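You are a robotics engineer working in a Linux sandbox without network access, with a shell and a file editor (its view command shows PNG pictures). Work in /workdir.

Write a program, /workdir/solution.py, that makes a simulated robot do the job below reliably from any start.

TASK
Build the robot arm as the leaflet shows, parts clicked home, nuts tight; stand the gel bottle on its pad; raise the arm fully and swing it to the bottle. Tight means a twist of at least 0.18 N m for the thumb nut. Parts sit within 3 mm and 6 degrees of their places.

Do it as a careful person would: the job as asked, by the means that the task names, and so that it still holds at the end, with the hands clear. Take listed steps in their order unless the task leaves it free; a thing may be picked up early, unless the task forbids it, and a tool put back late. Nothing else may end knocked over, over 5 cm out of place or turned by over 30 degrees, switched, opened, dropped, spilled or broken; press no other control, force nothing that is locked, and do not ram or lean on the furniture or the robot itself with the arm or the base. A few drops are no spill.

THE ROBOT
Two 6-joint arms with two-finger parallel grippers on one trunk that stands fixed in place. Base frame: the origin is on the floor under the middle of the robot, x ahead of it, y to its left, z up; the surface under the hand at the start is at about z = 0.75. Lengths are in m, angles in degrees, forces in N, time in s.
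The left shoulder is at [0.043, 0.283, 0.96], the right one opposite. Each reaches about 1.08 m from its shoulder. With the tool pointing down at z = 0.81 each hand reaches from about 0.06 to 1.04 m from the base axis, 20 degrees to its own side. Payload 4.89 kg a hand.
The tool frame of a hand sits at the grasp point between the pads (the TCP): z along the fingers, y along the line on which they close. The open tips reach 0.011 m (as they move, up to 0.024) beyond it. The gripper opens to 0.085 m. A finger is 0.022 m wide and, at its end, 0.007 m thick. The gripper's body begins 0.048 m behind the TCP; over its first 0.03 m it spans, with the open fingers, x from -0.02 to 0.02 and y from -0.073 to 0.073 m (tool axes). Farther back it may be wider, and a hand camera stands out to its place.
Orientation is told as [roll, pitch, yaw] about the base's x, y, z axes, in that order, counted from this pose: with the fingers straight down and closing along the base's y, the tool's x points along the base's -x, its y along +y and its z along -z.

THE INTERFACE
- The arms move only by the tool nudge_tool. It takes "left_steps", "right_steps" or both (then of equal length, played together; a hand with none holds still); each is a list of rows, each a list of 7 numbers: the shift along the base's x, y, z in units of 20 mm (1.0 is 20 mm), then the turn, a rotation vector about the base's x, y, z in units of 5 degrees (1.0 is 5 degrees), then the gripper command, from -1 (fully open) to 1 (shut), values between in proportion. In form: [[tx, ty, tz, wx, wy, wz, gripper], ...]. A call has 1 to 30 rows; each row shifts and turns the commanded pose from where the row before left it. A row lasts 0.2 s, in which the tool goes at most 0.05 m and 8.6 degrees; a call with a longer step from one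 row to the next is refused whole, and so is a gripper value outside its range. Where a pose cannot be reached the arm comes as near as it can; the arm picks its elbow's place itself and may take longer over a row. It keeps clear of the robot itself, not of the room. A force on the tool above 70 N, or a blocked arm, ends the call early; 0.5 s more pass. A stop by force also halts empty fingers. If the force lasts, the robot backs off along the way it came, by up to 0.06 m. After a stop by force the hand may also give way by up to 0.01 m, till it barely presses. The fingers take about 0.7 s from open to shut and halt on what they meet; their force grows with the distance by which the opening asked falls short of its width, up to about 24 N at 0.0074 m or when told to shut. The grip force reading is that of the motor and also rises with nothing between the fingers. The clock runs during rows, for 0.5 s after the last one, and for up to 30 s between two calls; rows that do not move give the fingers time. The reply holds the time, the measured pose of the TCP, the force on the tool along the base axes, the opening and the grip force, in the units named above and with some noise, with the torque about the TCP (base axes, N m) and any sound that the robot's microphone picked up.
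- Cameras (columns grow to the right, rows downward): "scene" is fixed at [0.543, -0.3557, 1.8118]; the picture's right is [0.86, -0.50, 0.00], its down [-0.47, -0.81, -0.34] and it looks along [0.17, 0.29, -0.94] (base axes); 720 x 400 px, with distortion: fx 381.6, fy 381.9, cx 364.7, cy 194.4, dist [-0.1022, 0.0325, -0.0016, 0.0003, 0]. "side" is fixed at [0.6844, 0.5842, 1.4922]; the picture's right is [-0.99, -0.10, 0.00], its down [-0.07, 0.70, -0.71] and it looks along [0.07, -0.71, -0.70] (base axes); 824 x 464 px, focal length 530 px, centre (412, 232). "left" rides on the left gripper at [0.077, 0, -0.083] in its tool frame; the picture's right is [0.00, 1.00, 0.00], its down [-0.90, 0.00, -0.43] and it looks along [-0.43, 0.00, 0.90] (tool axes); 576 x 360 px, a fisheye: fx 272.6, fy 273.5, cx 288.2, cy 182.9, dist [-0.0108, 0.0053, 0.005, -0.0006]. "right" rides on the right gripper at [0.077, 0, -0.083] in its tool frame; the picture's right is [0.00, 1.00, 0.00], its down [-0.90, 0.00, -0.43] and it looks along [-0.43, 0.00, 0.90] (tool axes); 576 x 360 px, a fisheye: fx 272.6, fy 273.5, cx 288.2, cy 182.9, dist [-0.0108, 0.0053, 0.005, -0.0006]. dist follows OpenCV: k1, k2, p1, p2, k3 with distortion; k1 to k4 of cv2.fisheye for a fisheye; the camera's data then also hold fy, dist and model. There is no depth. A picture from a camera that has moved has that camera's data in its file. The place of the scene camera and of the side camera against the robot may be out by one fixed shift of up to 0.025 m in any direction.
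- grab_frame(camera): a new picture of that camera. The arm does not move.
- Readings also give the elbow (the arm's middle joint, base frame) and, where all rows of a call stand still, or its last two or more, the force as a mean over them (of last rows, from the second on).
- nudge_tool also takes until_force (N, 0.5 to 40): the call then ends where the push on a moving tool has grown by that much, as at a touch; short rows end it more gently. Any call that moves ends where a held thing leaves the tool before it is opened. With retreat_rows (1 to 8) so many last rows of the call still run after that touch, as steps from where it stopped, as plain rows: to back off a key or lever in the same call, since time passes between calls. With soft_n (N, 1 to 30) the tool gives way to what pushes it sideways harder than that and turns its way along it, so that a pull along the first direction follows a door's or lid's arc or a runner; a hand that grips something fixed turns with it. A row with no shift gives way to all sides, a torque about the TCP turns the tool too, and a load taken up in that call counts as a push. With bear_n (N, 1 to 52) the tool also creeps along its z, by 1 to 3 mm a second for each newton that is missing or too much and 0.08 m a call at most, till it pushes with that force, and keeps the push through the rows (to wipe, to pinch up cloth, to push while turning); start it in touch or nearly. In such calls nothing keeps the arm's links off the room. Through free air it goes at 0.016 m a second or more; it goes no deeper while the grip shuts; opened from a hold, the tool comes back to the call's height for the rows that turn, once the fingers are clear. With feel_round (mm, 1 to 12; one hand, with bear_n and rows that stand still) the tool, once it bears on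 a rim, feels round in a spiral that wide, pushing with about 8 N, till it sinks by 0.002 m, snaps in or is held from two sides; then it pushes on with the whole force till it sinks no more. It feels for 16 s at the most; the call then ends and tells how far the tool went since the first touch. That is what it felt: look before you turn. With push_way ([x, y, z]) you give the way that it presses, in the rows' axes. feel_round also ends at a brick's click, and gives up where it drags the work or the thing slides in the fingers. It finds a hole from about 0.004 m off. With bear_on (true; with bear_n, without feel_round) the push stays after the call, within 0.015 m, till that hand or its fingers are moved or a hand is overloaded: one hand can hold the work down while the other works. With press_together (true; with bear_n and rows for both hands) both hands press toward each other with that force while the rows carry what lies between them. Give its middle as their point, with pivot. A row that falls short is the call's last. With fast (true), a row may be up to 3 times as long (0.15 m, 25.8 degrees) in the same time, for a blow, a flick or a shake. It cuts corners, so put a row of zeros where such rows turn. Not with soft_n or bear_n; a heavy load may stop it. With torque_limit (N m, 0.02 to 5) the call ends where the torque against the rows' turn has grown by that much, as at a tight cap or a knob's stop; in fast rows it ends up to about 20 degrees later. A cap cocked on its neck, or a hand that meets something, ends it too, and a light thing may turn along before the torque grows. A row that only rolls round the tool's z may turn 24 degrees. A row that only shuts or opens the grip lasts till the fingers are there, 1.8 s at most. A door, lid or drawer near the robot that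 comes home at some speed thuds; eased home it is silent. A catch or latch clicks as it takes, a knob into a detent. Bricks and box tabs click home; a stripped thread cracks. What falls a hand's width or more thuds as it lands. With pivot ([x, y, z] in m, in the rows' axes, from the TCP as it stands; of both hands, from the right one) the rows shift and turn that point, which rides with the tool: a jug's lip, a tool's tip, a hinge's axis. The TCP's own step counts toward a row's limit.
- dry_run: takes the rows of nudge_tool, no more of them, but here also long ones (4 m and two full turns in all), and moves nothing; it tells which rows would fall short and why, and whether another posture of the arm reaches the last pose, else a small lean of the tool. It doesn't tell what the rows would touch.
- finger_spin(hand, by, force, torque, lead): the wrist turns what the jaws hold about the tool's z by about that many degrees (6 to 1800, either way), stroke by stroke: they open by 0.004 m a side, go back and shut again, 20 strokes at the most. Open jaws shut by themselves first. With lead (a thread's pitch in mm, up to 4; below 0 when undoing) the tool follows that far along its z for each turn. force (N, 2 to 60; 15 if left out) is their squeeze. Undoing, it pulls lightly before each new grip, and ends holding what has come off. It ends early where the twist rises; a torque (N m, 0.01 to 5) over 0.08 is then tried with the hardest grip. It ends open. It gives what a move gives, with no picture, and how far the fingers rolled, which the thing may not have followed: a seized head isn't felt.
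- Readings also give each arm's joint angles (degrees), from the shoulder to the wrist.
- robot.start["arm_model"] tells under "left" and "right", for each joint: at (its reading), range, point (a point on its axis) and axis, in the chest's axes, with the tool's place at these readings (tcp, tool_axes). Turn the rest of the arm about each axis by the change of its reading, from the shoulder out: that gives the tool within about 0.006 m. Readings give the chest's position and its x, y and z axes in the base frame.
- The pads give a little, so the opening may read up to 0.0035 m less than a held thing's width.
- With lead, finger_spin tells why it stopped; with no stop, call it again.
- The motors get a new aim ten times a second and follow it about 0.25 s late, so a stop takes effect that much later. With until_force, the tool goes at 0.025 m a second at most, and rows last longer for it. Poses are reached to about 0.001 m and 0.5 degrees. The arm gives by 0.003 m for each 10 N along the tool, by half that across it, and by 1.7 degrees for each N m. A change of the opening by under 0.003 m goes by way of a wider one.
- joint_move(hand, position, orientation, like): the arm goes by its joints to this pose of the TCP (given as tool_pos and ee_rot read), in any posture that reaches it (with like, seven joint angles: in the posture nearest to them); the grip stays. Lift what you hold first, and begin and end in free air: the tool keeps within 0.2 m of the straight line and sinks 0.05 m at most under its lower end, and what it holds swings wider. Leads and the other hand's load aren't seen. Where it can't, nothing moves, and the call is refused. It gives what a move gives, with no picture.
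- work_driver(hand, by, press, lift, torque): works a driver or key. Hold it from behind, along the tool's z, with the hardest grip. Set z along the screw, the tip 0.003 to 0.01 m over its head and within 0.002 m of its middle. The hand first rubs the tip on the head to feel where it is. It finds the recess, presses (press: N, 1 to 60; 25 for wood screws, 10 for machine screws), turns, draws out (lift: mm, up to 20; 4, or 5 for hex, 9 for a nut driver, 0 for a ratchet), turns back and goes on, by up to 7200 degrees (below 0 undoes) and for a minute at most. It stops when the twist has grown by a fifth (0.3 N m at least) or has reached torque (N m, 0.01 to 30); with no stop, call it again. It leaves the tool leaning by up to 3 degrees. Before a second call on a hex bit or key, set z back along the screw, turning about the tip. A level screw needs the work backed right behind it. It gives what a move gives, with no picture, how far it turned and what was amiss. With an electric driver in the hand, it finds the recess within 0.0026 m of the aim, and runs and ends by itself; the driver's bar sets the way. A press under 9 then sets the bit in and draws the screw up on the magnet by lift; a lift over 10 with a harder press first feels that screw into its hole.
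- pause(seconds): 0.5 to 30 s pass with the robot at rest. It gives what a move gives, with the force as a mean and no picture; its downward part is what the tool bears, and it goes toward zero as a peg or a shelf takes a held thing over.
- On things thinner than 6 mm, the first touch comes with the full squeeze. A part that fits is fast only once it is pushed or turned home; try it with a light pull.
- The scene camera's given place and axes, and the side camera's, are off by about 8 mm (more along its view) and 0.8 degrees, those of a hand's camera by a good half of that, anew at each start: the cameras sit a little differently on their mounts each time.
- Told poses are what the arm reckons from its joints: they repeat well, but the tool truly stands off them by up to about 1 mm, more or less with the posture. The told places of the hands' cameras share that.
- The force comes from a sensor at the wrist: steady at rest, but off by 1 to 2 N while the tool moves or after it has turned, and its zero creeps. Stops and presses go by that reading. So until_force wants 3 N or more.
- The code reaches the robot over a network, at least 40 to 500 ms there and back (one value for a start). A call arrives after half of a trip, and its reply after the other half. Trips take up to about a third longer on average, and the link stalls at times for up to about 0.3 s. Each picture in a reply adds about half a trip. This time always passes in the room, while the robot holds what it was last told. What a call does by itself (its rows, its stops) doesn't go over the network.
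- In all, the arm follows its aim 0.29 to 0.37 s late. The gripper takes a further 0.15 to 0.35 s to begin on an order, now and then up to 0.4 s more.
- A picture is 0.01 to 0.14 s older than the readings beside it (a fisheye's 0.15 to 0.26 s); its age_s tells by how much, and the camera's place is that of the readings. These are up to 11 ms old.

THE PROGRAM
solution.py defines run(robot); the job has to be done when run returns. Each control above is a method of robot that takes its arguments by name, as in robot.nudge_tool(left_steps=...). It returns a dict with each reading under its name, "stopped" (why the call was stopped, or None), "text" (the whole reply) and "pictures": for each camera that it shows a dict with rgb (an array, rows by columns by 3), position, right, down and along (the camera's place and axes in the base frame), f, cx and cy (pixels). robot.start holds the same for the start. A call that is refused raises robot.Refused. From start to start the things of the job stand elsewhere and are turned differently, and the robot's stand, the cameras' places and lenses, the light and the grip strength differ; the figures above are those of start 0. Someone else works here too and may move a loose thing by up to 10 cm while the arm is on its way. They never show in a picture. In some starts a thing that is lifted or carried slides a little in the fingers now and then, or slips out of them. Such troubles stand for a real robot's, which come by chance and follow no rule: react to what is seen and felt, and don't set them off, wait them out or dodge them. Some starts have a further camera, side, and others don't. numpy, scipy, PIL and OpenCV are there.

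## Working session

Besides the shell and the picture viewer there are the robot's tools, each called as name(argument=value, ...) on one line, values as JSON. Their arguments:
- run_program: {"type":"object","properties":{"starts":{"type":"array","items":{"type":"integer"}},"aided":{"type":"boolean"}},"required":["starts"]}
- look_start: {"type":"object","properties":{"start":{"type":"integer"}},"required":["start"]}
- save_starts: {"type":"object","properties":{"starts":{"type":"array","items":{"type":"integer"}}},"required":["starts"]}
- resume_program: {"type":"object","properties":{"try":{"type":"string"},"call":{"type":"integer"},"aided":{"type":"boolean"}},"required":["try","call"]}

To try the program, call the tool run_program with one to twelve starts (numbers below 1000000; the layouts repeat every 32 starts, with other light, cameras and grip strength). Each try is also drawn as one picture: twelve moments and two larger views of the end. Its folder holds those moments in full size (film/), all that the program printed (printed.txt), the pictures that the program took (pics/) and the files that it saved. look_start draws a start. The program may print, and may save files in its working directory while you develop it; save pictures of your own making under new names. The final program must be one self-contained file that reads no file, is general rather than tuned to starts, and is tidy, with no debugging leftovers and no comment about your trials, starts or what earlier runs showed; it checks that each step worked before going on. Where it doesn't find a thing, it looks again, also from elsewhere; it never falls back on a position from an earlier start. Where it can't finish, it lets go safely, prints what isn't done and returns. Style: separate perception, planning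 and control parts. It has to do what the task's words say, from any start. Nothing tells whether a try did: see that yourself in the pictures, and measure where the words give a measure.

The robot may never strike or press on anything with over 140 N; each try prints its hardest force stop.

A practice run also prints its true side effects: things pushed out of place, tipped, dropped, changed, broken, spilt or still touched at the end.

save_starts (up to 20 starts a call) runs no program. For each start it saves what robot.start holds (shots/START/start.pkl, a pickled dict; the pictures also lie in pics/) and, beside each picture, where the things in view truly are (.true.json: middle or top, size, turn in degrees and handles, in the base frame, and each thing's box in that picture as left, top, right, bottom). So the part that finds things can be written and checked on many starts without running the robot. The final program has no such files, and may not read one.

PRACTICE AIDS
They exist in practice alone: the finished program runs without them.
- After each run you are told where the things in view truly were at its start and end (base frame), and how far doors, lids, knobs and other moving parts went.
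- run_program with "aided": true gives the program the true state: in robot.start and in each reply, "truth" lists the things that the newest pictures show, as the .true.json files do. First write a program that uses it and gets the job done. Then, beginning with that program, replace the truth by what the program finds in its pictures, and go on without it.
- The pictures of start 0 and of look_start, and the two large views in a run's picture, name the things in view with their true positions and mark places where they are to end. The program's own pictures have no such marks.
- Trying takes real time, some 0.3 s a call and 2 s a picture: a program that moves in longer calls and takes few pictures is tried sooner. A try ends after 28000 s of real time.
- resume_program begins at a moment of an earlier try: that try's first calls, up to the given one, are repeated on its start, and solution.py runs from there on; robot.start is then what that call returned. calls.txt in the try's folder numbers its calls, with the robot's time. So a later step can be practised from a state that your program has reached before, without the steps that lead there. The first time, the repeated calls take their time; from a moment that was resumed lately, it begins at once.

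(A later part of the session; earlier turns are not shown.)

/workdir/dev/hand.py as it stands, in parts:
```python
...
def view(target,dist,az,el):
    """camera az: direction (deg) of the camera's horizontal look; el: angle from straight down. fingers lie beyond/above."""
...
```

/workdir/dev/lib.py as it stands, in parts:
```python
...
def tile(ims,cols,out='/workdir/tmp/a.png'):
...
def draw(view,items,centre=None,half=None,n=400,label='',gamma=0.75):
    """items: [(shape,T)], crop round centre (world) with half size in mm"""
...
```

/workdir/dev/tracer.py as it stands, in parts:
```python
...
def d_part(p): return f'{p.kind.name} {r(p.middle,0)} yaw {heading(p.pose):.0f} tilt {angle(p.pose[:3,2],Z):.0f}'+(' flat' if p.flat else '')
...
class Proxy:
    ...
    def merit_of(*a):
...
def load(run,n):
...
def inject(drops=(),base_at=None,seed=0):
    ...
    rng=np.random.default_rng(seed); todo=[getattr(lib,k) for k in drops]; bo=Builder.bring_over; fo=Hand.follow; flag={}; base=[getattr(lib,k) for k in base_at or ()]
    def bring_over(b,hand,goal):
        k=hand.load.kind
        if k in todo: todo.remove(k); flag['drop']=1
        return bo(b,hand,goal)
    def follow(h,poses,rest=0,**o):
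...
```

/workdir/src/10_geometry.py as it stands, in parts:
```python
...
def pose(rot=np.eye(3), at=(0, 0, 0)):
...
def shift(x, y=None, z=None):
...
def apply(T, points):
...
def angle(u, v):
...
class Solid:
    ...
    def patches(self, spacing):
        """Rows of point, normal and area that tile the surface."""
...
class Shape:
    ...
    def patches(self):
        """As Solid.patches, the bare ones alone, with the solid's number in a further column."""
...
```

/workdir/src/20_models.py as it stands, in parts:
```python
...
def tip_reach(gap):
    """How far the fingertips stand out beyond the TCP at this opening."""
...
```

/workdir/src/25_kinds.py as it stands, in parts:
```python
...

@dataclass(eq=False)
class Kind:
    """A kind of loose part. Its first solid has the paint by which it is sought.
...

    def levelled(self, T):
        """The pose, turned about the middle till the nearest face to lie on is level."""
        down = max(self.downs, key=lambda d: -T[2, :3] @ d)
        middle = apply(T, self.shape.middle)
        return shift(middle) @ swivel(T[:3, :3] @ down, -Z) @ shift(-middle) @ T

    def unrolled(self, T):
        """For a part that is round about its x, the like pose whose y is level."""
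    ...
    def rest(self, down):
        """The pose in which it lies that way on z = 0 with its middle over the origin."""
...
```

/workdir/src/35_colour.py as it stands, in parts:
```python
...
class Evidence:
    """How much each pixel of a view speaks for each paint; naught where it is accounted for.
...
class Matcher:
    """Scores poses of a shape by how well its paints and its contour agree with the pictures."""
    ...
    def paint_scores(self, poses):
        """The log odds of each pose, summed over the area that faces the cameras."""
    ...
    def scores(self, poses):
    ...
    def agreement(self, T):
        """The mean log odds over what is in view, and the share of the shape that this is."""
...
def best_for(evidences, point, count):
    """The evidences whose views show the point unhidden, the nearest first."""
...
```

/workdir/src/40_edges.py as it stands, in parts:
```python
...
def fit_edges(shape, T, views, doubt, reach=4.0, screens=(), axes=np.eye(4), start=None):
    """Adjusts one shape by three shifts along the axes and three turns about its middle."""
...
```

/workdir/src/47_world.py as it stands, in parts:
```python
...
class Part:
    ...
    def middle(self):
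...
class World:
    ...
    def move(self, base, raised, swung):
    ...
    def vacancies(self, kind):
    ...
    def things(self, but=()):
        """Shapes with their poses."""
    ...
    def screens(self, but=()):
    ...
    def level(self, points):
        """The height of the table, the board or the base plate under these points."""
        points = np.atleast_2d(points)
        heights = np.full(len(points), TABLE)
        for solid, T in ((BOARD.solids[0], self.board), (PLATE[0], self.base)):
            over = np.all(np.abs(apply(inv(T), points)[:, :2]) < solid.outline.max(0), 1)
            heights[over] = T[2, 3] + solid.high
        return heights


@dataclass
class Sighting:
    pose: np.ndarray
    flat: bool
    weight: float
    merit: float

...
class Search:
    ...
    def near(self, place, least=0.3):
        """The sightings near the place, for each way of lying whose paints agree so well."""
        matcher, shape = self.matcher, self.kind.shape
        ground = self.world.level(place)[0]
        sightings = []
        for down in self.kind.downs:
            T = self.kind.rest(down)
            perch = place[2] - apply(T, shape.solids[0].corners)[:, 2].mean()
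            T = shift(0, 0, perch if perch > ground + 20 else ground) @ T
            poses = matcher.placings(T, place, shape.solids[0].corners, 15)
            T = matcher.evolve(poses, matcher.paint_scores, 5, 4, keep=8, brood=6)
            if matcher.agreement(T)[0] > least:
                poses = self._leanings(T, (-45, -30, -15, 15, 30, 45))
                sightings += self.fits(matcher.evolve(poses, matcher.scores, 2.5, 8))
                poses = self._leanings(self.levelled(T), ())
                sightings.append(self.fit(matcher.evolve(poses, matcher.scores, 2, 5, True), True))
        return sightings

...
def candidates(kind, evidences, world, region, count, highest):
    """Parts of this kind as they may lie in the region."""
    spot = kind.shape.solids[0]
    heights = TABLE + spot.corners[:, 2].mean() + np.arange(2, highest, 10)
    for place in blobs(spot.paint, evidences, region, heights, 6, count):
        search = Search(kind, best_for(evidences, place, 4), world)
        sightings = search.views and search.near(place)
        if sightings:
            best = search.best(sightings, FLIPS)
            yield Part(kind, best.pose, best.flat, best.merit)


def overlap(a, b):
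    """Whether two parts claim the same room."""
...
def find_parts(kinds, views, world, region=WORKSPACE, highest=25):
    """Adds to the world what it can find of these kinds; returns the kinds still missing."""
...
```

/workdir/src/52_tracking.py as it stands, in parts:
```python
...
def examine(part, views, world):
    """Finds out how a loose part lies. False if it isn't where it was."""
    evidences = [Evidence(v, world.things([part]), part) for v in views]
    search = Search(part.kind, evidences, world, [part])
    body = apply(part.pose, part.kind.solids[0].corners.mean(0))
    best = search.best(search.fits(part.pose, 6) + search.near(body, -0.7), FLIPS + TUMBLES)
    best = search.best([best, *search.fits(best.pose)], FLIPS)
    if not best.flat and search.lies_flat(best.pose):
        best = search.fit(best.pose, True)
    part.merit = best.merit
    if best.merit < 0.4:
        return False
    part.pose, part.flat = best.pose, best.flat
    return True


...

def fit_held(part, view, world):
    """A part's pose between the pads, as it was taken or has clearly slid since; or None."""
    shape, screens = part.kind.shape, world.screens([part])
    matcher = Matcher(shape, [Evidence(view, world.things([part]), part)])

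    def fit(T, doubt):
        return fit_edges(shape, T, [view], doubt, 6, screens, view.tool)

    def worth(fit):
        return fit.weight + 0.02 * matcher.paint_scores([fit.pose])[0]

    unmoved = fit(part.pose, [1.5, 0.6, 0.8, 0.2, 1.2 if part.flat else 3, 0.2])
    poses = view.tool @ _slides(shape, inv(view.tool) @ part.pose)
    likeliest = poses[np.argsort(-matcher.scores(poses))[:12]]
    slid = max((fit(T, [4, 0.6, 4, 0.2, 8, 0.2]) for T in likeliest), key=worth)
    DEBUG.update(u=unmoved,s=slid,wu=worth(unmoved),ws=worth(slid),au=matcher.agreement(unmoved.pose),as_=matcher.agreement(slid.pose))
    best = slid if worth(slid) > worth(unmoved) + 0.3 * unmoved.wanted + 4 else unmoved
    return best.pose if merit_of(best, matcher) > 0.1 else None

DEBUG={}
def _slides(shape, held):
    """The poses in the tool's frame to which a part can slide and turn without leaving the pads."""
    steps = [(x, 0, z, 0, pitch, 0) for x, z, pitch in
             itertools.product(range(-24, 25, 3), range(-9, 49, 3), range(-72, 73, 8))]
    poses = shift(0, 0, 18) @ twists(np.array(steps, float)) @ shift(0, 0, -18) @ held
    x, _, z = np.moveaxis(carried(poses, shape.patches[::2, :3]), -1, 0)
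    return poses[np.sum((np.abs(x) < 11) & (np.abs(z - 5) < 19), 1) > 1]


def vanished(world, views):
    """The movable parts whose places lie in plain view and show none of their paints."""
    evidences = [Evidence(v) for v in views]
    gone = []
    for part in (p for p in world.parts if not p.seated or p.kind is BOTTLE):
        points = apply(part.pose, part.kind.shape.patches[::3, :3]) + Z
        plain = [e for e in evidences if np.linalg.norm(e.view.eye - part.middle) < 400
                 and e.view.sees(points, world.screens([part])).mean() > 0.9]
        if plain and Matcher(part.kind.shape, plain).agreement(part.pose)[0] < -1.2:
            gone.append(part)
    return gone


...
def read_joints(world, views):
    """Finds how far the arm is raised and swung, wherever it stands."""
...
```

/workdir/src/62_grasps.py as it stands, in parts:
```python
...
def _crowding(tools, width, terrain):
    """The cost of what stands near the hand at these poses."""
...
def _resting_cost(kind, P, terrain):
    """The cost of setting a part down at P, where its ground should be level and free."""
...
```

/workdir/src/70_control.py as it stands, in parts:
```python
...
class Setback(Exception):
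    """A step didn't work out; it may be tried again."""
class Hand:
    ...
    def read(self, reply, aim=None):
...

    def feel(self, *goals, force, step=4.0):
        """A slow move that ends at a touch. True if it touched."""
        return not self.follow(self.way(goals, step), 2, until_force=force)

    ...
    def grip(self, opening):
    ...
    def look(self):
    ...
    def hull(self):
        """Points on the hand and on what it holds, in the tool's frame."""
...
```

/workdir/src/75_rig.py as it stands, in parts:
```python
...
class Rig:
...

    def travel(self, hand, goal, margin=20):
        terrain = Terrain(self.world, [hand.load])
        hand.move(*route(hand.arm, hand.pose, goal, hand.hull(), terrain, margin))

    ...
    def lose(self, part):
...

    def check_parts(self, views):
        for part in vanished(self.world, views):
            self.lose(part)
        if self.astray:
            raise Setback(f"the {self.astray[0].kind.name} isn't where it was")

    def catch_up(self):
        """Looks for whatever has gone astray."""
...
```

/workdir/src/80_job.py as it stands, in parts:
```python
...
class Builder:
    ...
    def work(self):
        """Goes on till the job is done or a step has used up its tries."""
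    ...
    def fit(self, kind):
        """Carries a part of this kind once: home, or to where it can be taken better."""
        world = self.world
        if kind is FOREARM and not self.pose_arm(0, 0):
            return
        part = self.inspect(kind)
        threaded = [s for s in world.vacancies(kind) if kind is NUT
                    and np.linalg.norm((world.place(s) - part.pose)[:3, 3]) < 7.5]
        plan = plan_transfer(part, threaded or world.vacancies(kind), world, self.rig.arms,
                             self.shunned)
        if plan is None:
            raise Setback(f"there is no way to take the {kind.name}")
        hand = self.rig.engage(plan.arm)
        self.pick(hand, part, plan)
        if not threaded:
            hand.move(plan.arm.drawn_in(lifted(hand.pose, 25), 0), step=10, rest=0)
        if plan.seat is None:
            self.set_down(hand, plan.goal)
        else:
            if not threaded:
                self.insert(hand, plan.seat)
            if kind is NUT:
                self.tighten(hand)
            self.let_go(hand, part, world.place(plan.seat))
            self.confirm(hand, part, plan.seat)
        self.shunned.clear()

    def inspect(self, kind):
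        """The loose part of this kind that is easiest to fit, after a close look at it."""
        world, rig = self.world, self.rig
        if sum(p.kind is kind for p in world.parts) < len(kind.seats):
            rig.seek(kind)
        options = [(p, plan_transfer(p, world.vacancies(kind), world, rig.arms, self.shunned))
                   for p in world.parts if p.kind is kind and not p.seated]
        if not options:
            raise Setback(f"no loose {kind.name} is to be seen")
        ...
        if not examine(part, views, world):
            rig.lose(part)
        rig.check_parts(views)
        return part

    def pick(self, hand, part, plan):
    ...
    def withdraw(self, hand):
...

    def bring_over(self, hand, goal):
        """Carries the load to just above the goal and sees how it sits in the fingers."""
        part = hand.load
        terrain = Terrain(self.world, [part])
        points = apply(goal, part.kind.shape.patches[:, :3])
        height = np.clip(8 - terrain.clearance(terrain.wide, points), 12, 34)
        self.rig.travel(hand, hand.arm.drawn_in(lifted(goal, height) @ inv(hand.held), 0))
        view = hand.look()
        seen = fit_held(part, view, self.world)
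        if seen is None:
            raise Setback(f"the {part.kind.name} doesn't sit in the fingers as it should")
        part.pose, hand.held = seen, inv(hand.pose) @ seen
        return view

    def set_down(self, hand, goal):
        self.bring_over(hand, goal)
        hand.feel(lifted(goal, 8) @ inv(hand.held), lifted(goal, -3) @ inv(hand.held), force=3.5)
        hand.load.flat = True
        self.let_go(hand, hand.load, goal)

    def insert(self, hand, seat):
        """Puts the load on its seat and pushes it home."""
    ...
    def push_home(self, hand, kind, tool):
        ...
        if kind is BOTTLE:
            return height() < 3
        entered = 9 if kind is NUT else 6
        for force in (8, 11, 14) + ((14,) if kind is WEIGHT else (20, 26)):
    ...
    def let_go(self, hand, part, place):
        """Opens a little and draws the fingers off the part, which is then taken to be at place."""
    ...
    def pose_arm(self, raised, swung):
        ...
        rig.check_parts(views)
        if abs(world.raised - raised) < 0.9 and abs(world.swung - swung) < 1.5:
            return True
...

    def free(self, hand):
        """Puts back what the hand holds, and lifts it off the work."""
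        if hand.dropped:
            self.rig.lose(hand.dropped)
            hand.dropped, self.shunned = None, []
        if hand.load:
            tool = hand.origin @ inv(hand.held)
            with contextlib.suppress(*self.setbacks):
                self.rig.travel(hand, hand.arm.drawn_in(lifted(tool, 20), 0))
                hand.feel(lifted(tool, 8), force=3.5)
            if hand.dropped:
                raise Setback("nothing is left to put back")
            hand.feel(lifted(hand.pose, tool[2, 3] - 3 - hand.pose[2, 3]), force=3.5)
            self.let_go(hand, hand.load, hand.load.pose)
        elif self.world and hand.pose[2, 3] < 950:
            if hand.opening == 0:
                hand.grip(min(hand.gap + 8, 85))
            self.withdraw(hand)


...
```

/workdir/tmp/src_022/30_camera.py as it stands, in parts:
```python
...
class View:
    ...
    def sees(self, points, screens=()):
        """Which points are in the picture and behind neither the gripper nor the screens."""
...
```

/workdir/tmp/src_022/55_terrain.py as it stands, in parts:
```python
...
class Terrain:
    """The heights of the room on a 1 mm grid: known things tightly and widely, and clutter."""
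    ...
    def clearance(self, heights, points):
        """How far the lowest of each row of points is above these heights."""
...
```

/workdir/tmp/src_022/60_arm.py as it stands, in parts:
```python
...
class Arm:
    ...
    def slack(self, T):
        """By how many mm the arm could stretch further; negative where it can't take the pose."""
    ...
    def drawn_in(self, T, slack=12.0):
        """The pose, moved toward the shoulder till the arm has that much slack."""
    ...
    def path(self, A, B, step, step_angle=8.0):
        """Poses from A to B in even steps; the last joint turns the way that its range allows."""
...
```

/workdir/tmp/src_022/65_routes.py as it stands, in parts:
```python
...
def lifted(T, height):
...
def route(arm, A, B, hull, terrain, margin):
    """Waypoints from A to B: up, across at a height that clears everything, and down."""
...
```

View /workdir/tmp/a.png

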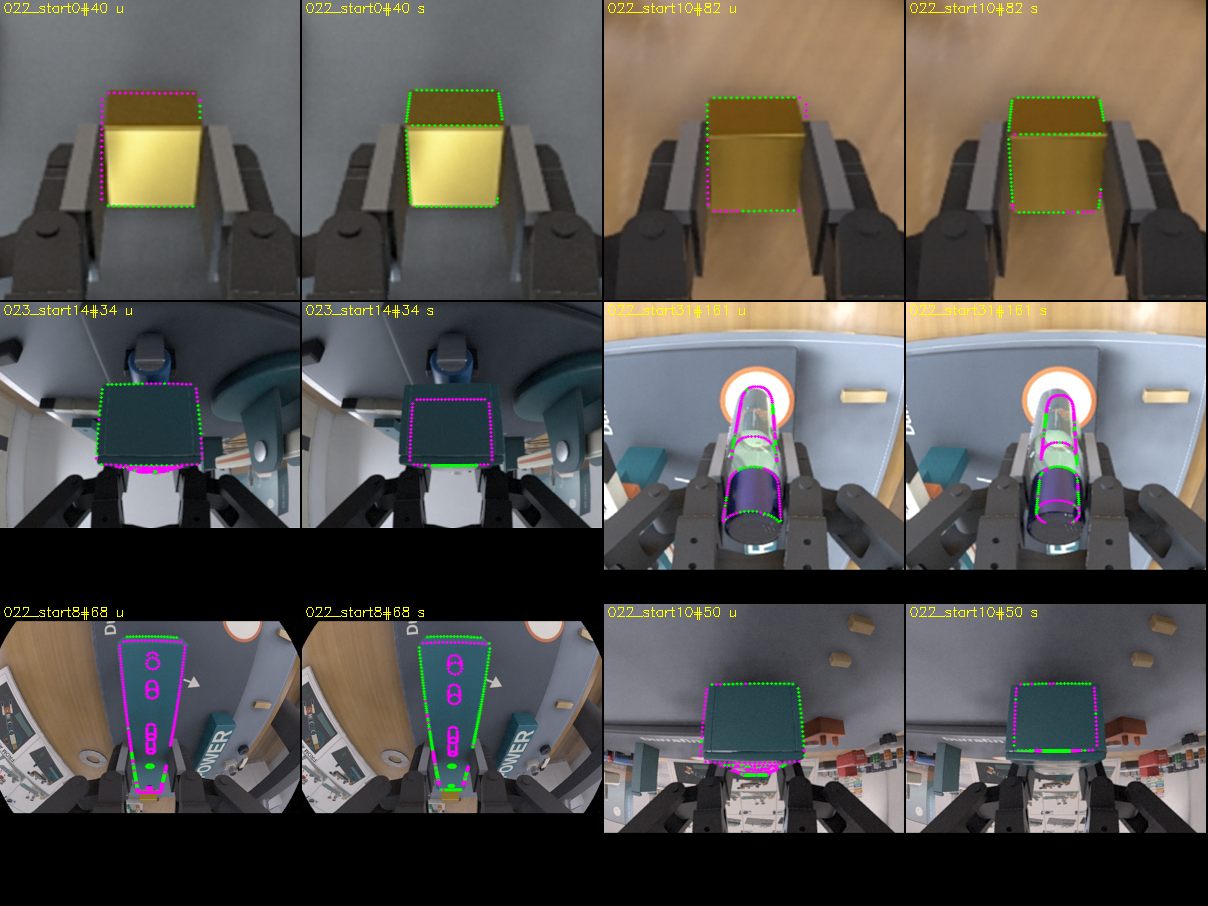

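```bash
cd /workdir; export OMP_NUM_THREADS=1; cat > tmp/vanish.py <<'E'
import sys; sys.path.insert(0,'/workdir/dev')
from tracer import *
rows=[]; rng=np.random.default_rng(0)
for d in sorted(sum((glob.glob(f'/workdir/runs/{a}*') for a in sys.argv[2:]),[])):
    run=d.split('/')[-1]
    for f in sorted(glob.glob(d+'/rec/*_examine.pkl')+glob.glob(d+'/rec/*_read_joints.pkl')):
        n=int(f.split('/')[-1][:3]); a=load(run,n)
        world,views=(a[2],a[1]) if 'examine' in f else a[:2]
        if 'joints' in f: read_joints(world,views)
        ev=[Evidence(v) for v in views]
        for part in (p for p in world.parts if (not p.seated or p.kind is BOTTLE) and p is not a[0]):
          for fake in (0,1):
            ang=rng.uniform(0,6.28); T=shift(fake*70*np.cos(ang),fake*70*np.sin(ang),0)@part.pose; mid=apply(T,part.kind.shape.middle)
            points = apply(T, part.kind.shape.patches[::3, :3]) + Z; out=[]
            for e in ev:
                dist=np.linalg.norm(e.view.eye - mid)
                if dist<450 and e.view.sees(points, world.screens([part])).mean() > 0.9:
                    out.append((dist,90-angle(e.view.eye-mid,Z),Matcher(part.kind.shape,[e]).agreement(T)[0]))
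            if out: rows.append((run,n,part.kind.name,part.seated,fake,out))
pickle.dump(rows,open(f'tmp/van{sys.argv[1]}.pkl','wb'))
E
(python tmp/vanish.py 0 023 &) ; python tmp/vanish.py 1 024; sleep 20; cat > tmp/van2.py <<'E'
import pickle,numpy as np
rows=pickle.load(open('tmp/van0.pkl','rb'))+pickle.load(open('tmp/van1.pkl','rb'))
for D,E,thr in((400,0,-1.2),(400,25,-1.2),(300,25,-1.2),(400,20,-1.4),(350,25,-1.4),(350,25,-1.0)):
    res={0:[],1:[]}; fa=[]
    for run,n,k,seated,fake,out in rows:
        g=[a for d,e,a in out if d<D and e>E]
        if g:
            res[fake].append(max(g)<thr)
            if not fake and max(g)<thr: fa.append(f'{run[4:]}#{n} {k} {max(g):.1f}')
    print(D,E,thr,len(res[0]),sum(res[0]),'| fake',len(res[1]),sum(res[1]),fa[:12])
print(sorted(round(max(a for d,e,a in out),1) for run,n,k,seated,fake,out in rows if seated and not fake))
E
python tmp/van2.py
```

```text
400 0 -1.2 777 21 | fake 553 491 ['start35#22 forearm -1.8', 'start35#27 forearm -1.8', 'start35#32 forearm -1.8', 'start35#37 forearm -1.8', 'start35#42 forearm -1.8', 'start35#47 forearm -1.8', 'start35#52 forearm -1.8', 'start35#57 forearm -1.8', 'start35#62 forearm -1.7', 'start35#67 forearm -1.8', 'start35#72 forearm -1.8', 'start35#77 forearm -1.8']
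400 25 -1.2 488 1 | fake 316 298 ['start41#55 thumb nut -2.0']
300 25 -1.2 415 0 | fake 270 253 []
400 20 -1.4 681 21 | fake 447 393 ['start35#22 forearm -1.8', 'start35#27 forearm -1.8', 'start35#32 forearm -1.8', 'start35#37 forearm -1.8', 'start35#42 forearm -1.8', 'start35#47 forearm -1.8', 'start35#52 forearm -1.8', 'start35#57 forearm -1.8', 'start35#62 forearm -1.7', 'start35#67 forearm -1.8', 'start35#72 forearm -1.8', 'start35#77 forearm -1.8']
350 25 -1.4 452 0 | fake 298 274 []
350 25 -1.0 452 1 | fake 298 288 ['start38#130 gel bottle -1.0']
[np.float64(1.1), np.float64(1.2), np.float64(1.2), np.float64(1.2), np.float64(1.3), np.float64(1.3), np.float64(1.4), np.float64(1.4), np.float64(1.5), np.float64(1.6), np.float64(1.6), np.float64(1.7), np.float64(1.7), np.float64(1.8), np.float64(1.8)]
```

```bash
cd /workdir; cp -r src tmp/src_before_025; cat > tmp/ed.py <<'E'
import re,sys
def sub(f,a,b):
    p=f'/workdir/src/{f}'; import glob; p=glob.glob(p+'*')[0]; s=open(p).read()
    assert s.count(a)==1,(f,s.count(a),a[:60]); open(p,'w').write(s.replace(a,b))
def func(f,start,b):
    """replace the def (top-level or method) that begins with `start`"""
    import glob; p=glob.glob(f'/workdir/src/{f}*')[0]; s=open(p).read(); assert s.count(start)==1,(f,start,s.count(start))
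    i=s.index(start); ind=len(start)-len(start.lstrip(' ')); lines=s[i:].split('\n'); k=1
    while k<len(lines) and (not lines[k].strip() or len(lines[k])-len(lines[k].lstrip(' '))>ind): k+=1
    while not lines[k-1].strip(): k-=1
    open(p,'w').write(s[:i]+b.strip('\n')+'\n'+'\n'.join(lines[k:]))
E
cat > tmp/e1.py <<'E'
import sys; sys.path.insert(0,'/workdir/tmp')
from ed import *
func('52','def fit_held(','''
def fit_held(part, view, world):
    """A part's pose between the pads, as it was taken or has slid a little since; or None."""
    shape, screens = part.kind.shape, world.screens([part])
    matcher = Matcher(shape, [Evidence(view, world.things([part]), part)])

    def fit(T, doubt):
        return fit_edges(shape, T, [view], doubt, 6, screens, view.tool)

    def worth(fit):
        return fit.weight + 0.02 * matcher.paint_scores([fit.pose])[0]

    best = fit(part.pose, [1.5, 0.6, 0.8, 0.2, 1.2 if part.flat else 3, 0.2])
    poses = view.tool @ _slides(shape, inv(view.tool) @ part.pose)
    likeliest = poses[np.argsort(-matcher.scores(poses))[:12]]
    slid = max((fit(T, [4, 0.6, 4, 0.2, 8, 0.2]) for T in likeliest), key=worth)
    if worth(slid) > worth(best) + 0.35 * best.wanted + 4:
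        best = slid
    near = (np.linalg.norm(apply(best.pose, shape.middle) - part.middle) < 10
            and angle(best.pose[:3, 2], part.pose[:3, 2]) < (5 if part.kind is NUT else 15))
    return best.pose if near and merit_of(best, matcher) > 0.1 else None
''')
sub('52','DEBUG={}\n','\n')
sub('52','"""The poses in the tool\'s frame to which a part can slide and turn without leaving the pads."""','"""The poses in the tool\'s frame to which a part can slide and turn between the pads."""')
func('52','def vanished(','''
def vanished(world, views, but=()):
    """The movable parts whose places lie in plain view and show none of their paints."""
    evidences = [Evidence(v) for v in views]

    def gone(part):
        points = apply(part.pose, part.kind.shape.patches[::3, :3]) + Z
        agreements = [Matcher(part.kind.shape, [e]).agreement(part.pose)[0] for e in evidences
                      if np.linalg.norm(e.view.eye - part.middle) < 400
                      and angle(e.view.eye - part.middle, Z) < 65
                      and e.view.sees(points, world.screens([part])).mean() > 0.9]
        return max(agreements, default=0) < -1.2

    return [p for p in world.parts if p not in but and (p.kind is BOTTLE or not p.seated)
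            and gone(p)]
''')
sub('47','''        return heights

''','''        return heights

    def settled(self, kind, T):
        """The pose nearest to T in which a part of this kind lies flat on the ground."""
        T = kind.levelled(kind.unrolled(T))
        ground = self.level(apply(T, kind.shape.middle))[0]
        return shift(0, 0, ground - apply(T, kind.shape.corners)[:, 2].min()) @ T

''')
func('47','    def levelled(self, T):','''
    def levelled(self, T):
        return self.world.settled(self.kind, T)
''')
sub('47','''            T = shift(0, 0, perch if perch > ground + 20 else ground) @ T
''','''            perched = ground > TABLE + BOARD_TOP + 5 and perch > ground + 20
            T = shift(0, 0, perch if perched else ground) @ T
''')
sub('47','''    heights = TABLE + spot.corners[:, 2].mean() + np.arange(2, highest, 10)
''','''    middles = [apply(kind.rest(down), spot.corners)[:, 2].mean() for down in kind.downs[:2]]
    heights = [TABLE + z + rise for z in middles[:1 + (np.ptp(middles) > 20)]
               for rise in range(2, highest, 10)]
''')
sub('62','''@dataclass
class Transfer:''','''def plan_release(part, held, origin, arm, world):
    """Where to put a load away: right below it if there is room, else where it came from."""
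    terrain, below = Terrain(world, [part]), world.settled(part.kind, part.pose)
    tool = below @ inv(held)
    width = np.ptp(apply(held, part.kind.solids[0].corners)[:, 1])
    cost = _resting_cost(part.kind, below, terrain) + _crowding(tool[None], width, terrain)[0]
    return below if cost < 8 and arm.slack(tool) > 0 else origin


@dataclass
class Transfer:''')
sub('70','''    def feel(self,''','''    def carry(self, *goals):
        """A move with the load. One that can slide far and drag goes in short, felt legs."""
        x, _, z = apply(self.held, self.load.kind.shape.patches[:, :3]).T
        if tip_reach(self.gap) - z[np.abs(x) < 11].min(initial=20) < 30:
            self.move(*goals, rest=0)
            return
        poses, gap = self.way(goals, 15), self.gap
        for first in range(0, len(poses), 2):
            if not self.follow(poses[first:first + 2], until_force=5) or abs(self.gap - gap) > 1:
                raise Setback(f"the {self.load.kind.name} has slid or met something")

    def feel(self,''')
func('75','    def travel(','''
    def travel(self, hand, goal):
        hand.move(*route(hand.arm, hand.pose, goal, hand.hull(), Terrain(self.world), 20))

    def carry(self, hand, *goals, margin=20):
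        """Takes the load over the first goal and feels down through all. True if it touched."""
        terrain = Terrain(self.world, [hand.load])
        hand.carry(*route(hand.arm, hand.pose, goals[0], hand.hull(), terrain, margin)[:-1])
        return hand.feel(*goals, force=4)
''')
func('75','    def check_parts(','''
    def check_parts(self, views, but=()):
        """Looks anew for the parts that these views show to be gone from their places."""
        for part in vanished(self.world, views, but):
            self.lose(part)
        self.catch_up()
''')
sub('80','''            rig.lose(part)
        rig.check_parts(views)
''','''            rig.lose(part)
            raise Setback(f"the {kind.name} isn't where it was")
        rig.check_parts(views, [part])
''')
sub('80','''        world = self.world
        if kind is FOREARM''','''        world, self.posed = self.world, False
        if kind is FOREARM''')
func('80','    def bring_over(','''
    def set_down(self, hand, goal, margin=20):
        """Stands the load on the ground, by feel."""
        tool = goal @ inv(hand.held)
        self.rig.carry(hand, hand.arm.drawn_in(lifted(tool, 15), 0), lifted(tool, 8),
                       lifted(tool, -3), margin=margin)
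        hand.load.flat = True
        self.let_go(hand, hand.load, goal)
''')
sub('80','''    def set_down(self, hand, goal):
        self.bring_over(hand, goal)
        hand.feel(lifted(goal, 8) @ inv(hand.held), lifted(goal, -3) @ inv(hand.held), force=3.5)
        hand.load.flat = True
        self.let_go(hand, hand.load, goal)
''','''    def bring_over(self, hand, goal):
        """Carries the load to just above the goal and sees how it sits in the fingers."""
        part = hand.load
        terrain = Terrain(self.world, [part])
        points = apply(goal, part.kind.shape.patches[:, :3])
        height = np.clip(8 - terrain.clearance(terrain.wide, points), 12, 34)
        if self.rig.carry(hand, hand.arm.drawn_in(lifted(goal, height) @ inv(hand.held), 0)):
            hand.move(hand.arm.drawn_in(lifted(hand.pose, 8), 0), step=4)
        view = hand.look()
        seen = fit_held(part, view, self.world)
        if seen is None:
            raise Setback(f"the {part.kind.name} doesn't sit in the fingers as it should")
        part.pose, hand.held = seen, inv(hand.pose) @ seen
        return view
''')
sub('80','''            return height() < 3
''','''            return True
''')
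sub('80','''        if abs(world.raised - raised) < 0.9''','''        if raised and world.vacancies(BOTTLE):
            return False
        if abs(world.raised - raised) < 0.9''')
func('80','    def free(self, hand):','''
    def free(self, hand):
        """Puts away what the hand holds, and lifts it off the work."""
        if hand.load:
            with contextlib.suppress(*self.setbacks):
                place = plan_release(hand.load, hand.held, hand.origin, hand.arm, self.world)
                self.set_down(hand, place, 60 if place is hand.origin else 0)
        if hand.load:
            place = self.world.settled(hand.load.kind, hand.load.pose)
            hand.feel(lifted(hand.pose, place[2, 3] - hand.load.pose[2, 3] - 3), force=4)
            self.let_go(hand, hand.load, hand.load.pose)
        if hand.dropped:
            self.rig.lose(hand.dropped)
            hand.dropped, self.shunned = None, []
        if self.world and hand.pose[2, 3] < 950:
            if hand.opening == 0:
                hand.grip(min(hand.gap + 8, 85))
            self.withdraw(hand)
''')
E
python tmp/e1.py; export OMP_NUM_THREADS=1; cat > tmp/t1.py <<'E'
import sys; sys.path.insert(0,'/workdir/dev')
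from tracer import *
ims=[]
for n in(151,152,154):
    a=load('024_start34',n); t=time.time(); k=len(a[2].parts); print(n,find_parts(*a),[(d_part(p),p.merit) for p in a[2].parts[k:]],time.time()-t)
    for p in a[2].parts[k:]:
        vs=sorted([v for v in a[1] if v.sees(p.middle[None])[0]],key=lambda v:np.linalg.norm(v.eye-p.middle))[:4]
        ims+=[draw(v,[(p.kind.shape,p.pose)],p.middle,70,300,n) for v in vs]
tile(ims,4)
E
python tmp/t1.py
```

```text
151 [] [('gel bottle [603 -430 762] yaw 115 tilt 88', np.float64(0.6202616682735758))] 2.953341007232666
152 [] [('gel bottle [604 -431 761] yaw 113 tilt 90 flat', np.float64(0.6360935227518961))] 9.030044078826904
154 [] [('gel bottle [603 -432 763] yaw 113 tilt 88', np.float64(0.6358919119881021))] 7.528323650360107
```

View /workdir/tmp/a.png

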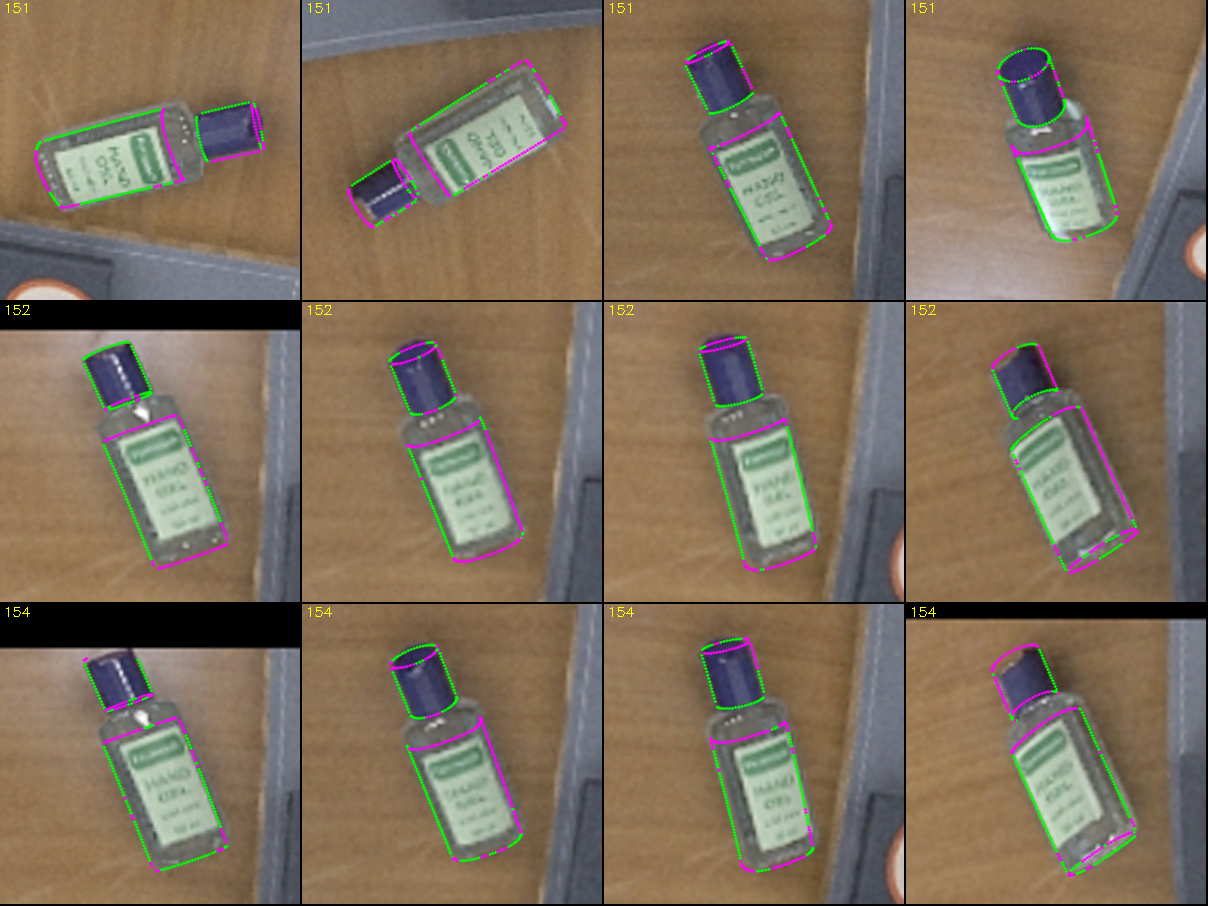

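```bash
cd /workdir; export OMP_NUM_THREADS=1; cat > tmp/t2.py <<'E'
import sys; sys.path.insert(0,'/workdir/dev')
from tracer import *
ims=[]; S=[]
for f in sorted(glob.glob('runs/02[234]*/rec/*_examine.pkl')):
    name,packed,k=pickle.load(open(f,'rb'))
    if packed[0][1]['kind']==12: S.append((f.split('/')[1],int(f.split('/')[-1][:3])))
print(S)
for run,n in S[::2][:9]:
    p,vs,w=load(run,n); examine(p,vs,w); print(run,n,round(p.merit,2),end='; ')
    ims+=[draw(v,[],p.middle,58,200,f'{run[4:]} {apply(inv(p.pose),v.eye)[:2].round()}') for v in vs]
tile(ims,6)
E
python tmp/t2.py
```

```text
[('022_start0', 135), ('022_start0', 148), ('022_start10', 186), ('022_start21', 146), ('022_start31', 132), ('022_start31', 143), ('022_start31', 147), ('022_start31', 158), ('022_start31', 169), ('023_start14', 153), ('023_start17', 136), ('023_start17', 141), ('023_start17', 146), ('023_start17', 151), ('023_start17', 156), ('023_start17', 161), ('023_start19', 152), ('023_start25', 179), ('023_start27', 142), ('023_start8', 144), ('024_start33', 140), ('024_start34', 142), ('024_start34', 148), ('024_start34', 156), ('024_start38', 187), ('024_start41', 153), ('024_start45', 136)]
022_start0 135 0.66; 022_start10 186 0.74; 022_start31 132 0.63; 022_start31 147 0.76; 022_start31 169 0.69; 023_start17 136 0.81; 023_start17 146 0.75; 023_start17 156 0.75; 023_start19 152 0.75; 
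```

View /workdir/tmp/a.png

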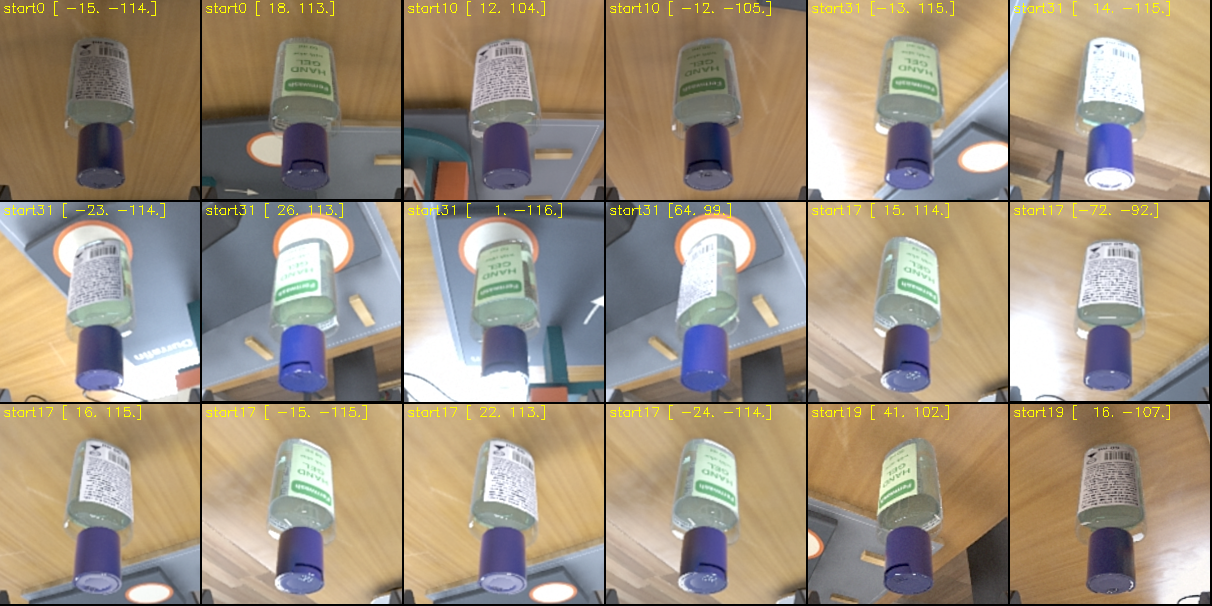

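```bash
cd /workdir; export OMP_NUM_THREADS=1; cat > tmp/t3.py <<'E'
import sys; sys.path.insert(0,'/workdir/dev')
from tracer import *
for run in sys.argv[1:]:
    a=load(run,1); kinds,views,w=a[:3]; miss=find_parts(*a); ev=[Evidence(v,w.things()) for v in views]; out=[]
    for k in dict.fromkeys(LEAFLET):
        c=[p for p in candidates(k,ev,w,WORKSPACE,10,105) if not any(overlap(p,q) or overlap(q,p) for q in w.parts)]
        out.append(f'{k.name[-4:]} {min(p.merit for p in w.parts if p.kind is k):.2f}/{max([p.merit for p in c],default=0):.2f}')
    print(run[4:],len(miss),*out,flush=True)
E
(python tmp/t3.py 023_start8 023_start27 023_start14 023_start25 023_start19 023_start17 > tmp/o1.txt 2>&1 &); python tmp/t3.py 024_start33 024_start34 024_start35 024_start38 024_start41 024_start45; sleep 10; cat tmp/o1.txt
```

```text
start33 0 cell 0.98/0.00 over 0.81/0.00 ight 0.80/0.53 otor 0.82/0.00 earm 0.90/0.00  nut 0.88/0.59 lock 0.86/0.00 otor 0.79/0.62 jaw 0.84/0.73 ttle 0.83/0.00
start34 0 cell 0.98/0.00 over 0.77/0.00 ight 0.84/0.61 otor 0.80/0.00 earm 0.88/0.00  nut 0.84/0.57 lock 0.90/0.00 otor 0.88/0.51 jaw 0.96/0.48 ttle 0.85/0.00
start35 0 cell 0.99/0.00 over 0.86/0.00 ight 0.96/0.00 otor 0.88/0.00 earm 0.82/0.00  nut 0.93/0.54 lock 0.93/0.00 otor 0.89/0.59 jaw 0.96/0.75 ttle 0.88/0.00
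start38 0 cell 0.88/0.00 over 0.72/0.00 ight 0.83/0.60 otor 0.77/0.00 earm 0.89/0.00  nut 0.83/0.51 lock 0.88/0.00 otor 0.68/0.61 jaw 0.77/0.61 ttle 0.80/0.00
start41 0 cell 0.94/0.00 over 0.84/0.00 ight 0.93/0.57 otor 0.84/0.00 earm 0.93/0.00  nut 0.84/0.53 lock 0.89/0.00 otor 0.83/0.62 jaw 0.74/0.69 ttle 0.75/0.00
start45 0 cell 0.90/0.00 over 0.81/0.00 ight 0.90/0.58 otor 0.79/0.00 earm 0.90/0.00  nut 0.77/0.72 lock 0.88/0.00 otor 0.80/0.55 jaw 0.82/0.73 ttle 0.80/0.00
start8 0 cell 0.86/0.00 over 0.78/0.00 ight 0.95/0.62 otor 0.83/0.00 earm 0.73/0.00  nut 0.77/0.58 lock 0.88/0.00 otor 0.80/0.48 jaw 0.87/0.51 ttle 0.83/0.00
start27 0 cell 0.92/0.00 over 0.93/0.00 ight 0.76/0.50 otor 0.76/0.00 earm 0.90/0.00  nut 0.84/0.58 lock 0.83/0.00 otor 0.71/0.49 jaw 0.81/0.42 ttle 0.86/0.00
start14 0 cell 0.99/0.00 over 0.76/0.00 ight 0.90/0.00 otor 0.89/0.00 earm 0.79/0.00  nut 0.84/0.60 lock 0.96/0.00 otor 0.83/0.60 jaw 0.79/0.71 ttle 0.77/0.00
start25 0 cell 0.90/0.00 over 0.73/0.00 ight 0.86/0.63 otor 0.75/0.00 earm 0.94/0.00  nut 0.88/0.58 lock 0.85/0.00 otor 0.77/0.60 jaw 0.78/0.70 ttle 0.82/0.00
start19 0 cell 0.89/0.00 over 0.69/0.00 ight 0.81/0.66 otor 0.81/0.00 earm 0.78/0.00  nut 0.85/0.52 lock 0.88/0.00 otor 0.82/0.52 jaw 0.86/0.62 ttle 0.86/0.35
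start17 0 cell 1.01/0.00 over 0.94/0.00 ight 1.01/0.39 otor 0.85/0.00 earm 0.95/0.00  nut 0.95/0.67 lock 1.00/0.00 otor 0.87/0.66 jaw 0.89/0.65 ttle 0.85/0.50
```

```bash
cd /workdir; export OMP_NUM_THREADS=1; cat > tmp/t4.py <<'E'
import sys; sys.path.insert(0,'/workdir/dev')
from tracer import *
ims=[]
for run in sys.argv[1:]:
    a=load(run,1); kinds,views,w=a[:3]; miss=find_parts(*a); ev=[Evidence(v,w.things()) for v in views]; out=[]
    for k in (JAW,NUT,WRIST,WEIGHT):
        c=[p for p in candidates(k,ev,w,WORKSPACE,10,25) if not any(overlap(p,q) or overlap(q,p) for q in w.parts)]
        for p in sorted(c,key=lambda p:-p.merit)[:2]:
            if p.merit>0.62:
                e=best_for(ev,p.middle,4); print(run,d_part(p),f'{p.merit:.2f}',len(e),apply(inv(w.base),p.middle).round())
                ims.append(draw(e[0].view,[(k.shape,p.pose)],p.middle,60,240,f'{run[9:]} {k.name} {p.merit:.2f}'))
tile(ims,5)
E
python tmp/t4.py 024_start33 024_start35 024_start41 024_start45 023_start14 023_start25 023_start19 023_start17
```

```text
024_start33 jaw [1016 -156 758] yaw 84 tilt 135 0.73 4 [-66. 213.  -2.]
024_start33 jaw [1017 -184 756] yaw 91 tilt 50 0.71 4 [-38. 217.  -4.]
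024_start33 wrist motor [1033 -8 763] yaw 65 tilt 48 0.62 4 [-214.  216.    2.]
024_start35 jaw [1047 -160 759] yaw 82 tilt 137 0.75 4 [-30. 227.  -1.]
024_start35 jaw [1045 -215 757] yaw 88 tilt 50 0.70 4 [ 25. 225.  -3.]
024_start35 thumb nut [1017 371 766] yaw -4 tilt 137 0.70 4 [-560.  196.    5.]
024_start41 jaw [1077 -162 757] yaw -75 tilt 140 0.69 4 [-28. 257.  -3.]
024_start41 jaw [1075 -156 758] yaw -70 tilt 44 0.66 4 [-34. 255.  -2.]
024_start45 jaw [1049 -333 755] yaw 96 tilt 49 0.73 4 [  -5. -254.   -5.]
024_start45 jaw [1044 -294 758] yaw -85 tilt 51 0.68 4 [  33. -245.   -2.]
024_start45 thumb nut [375 -318 762] yaw 130 tilt 90 flat 0.72 1 [-68. 417.   2.]
024_start45 thumb nut [969 271 759] yaw -60 tilt 33 0.62 4 [ 585. -106.   -1.]
023_start14 jaw [1101 -144 757] yaw 82 tilt 43 0.71 4 [-46. 231.  -3.]
023_start14 jaw [1092 -213 754] yaw -100 tilt 45 0.65 4 [ 23. 222.  -7.]
023_start25 jaw [528 -763 761] yaw -91 tilt 80 0.71 2 [-477.  288.    1.]
023_start25 jaw [1043 -85 754] yaw 86 tilt 44 0.70 4 [ 179. -254.   -7.]
023_start25 thumb nut [1040 -248 763] yaw -136 tilt 136 0.62 4 [  16. -244.    3.]
023_start25 counterweight [1108 -691 759] yaw -88 tilt 0 flat 0.63 4 [-430. -294.   -1.]
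023_start25 counterweight [1108 -691 759] yaw -88 tilt 0 flat 0.63 4 [-429. -295.   -1.]
023_start19 jaw [1084 409 776] yaw 89 tilt 49 0.62 4 [-550.  414.   16.]
023_start19 counterweight [1011 -672 749] yaw 11 tilt 58 0.66 4 [531. 342. -12.]
023_start17 jaw [1095 -135 756] yaw -78 tilt 42 0.65 4 [ -5. 275.  -4.]
023_start17 thumb nut [1009 411 776] yaw -174 tilt 119 0.67 4 [-552.  189.   16.]
023_start17 thumb nut [1046 -781 760] yaw -61 tilt 22 0.64 4 [641. 226.   0.]
023_start17 wrist motor [1067 111 765] yaw 117 tilt 41 0.66 4 [-251.  247.    5.]
```

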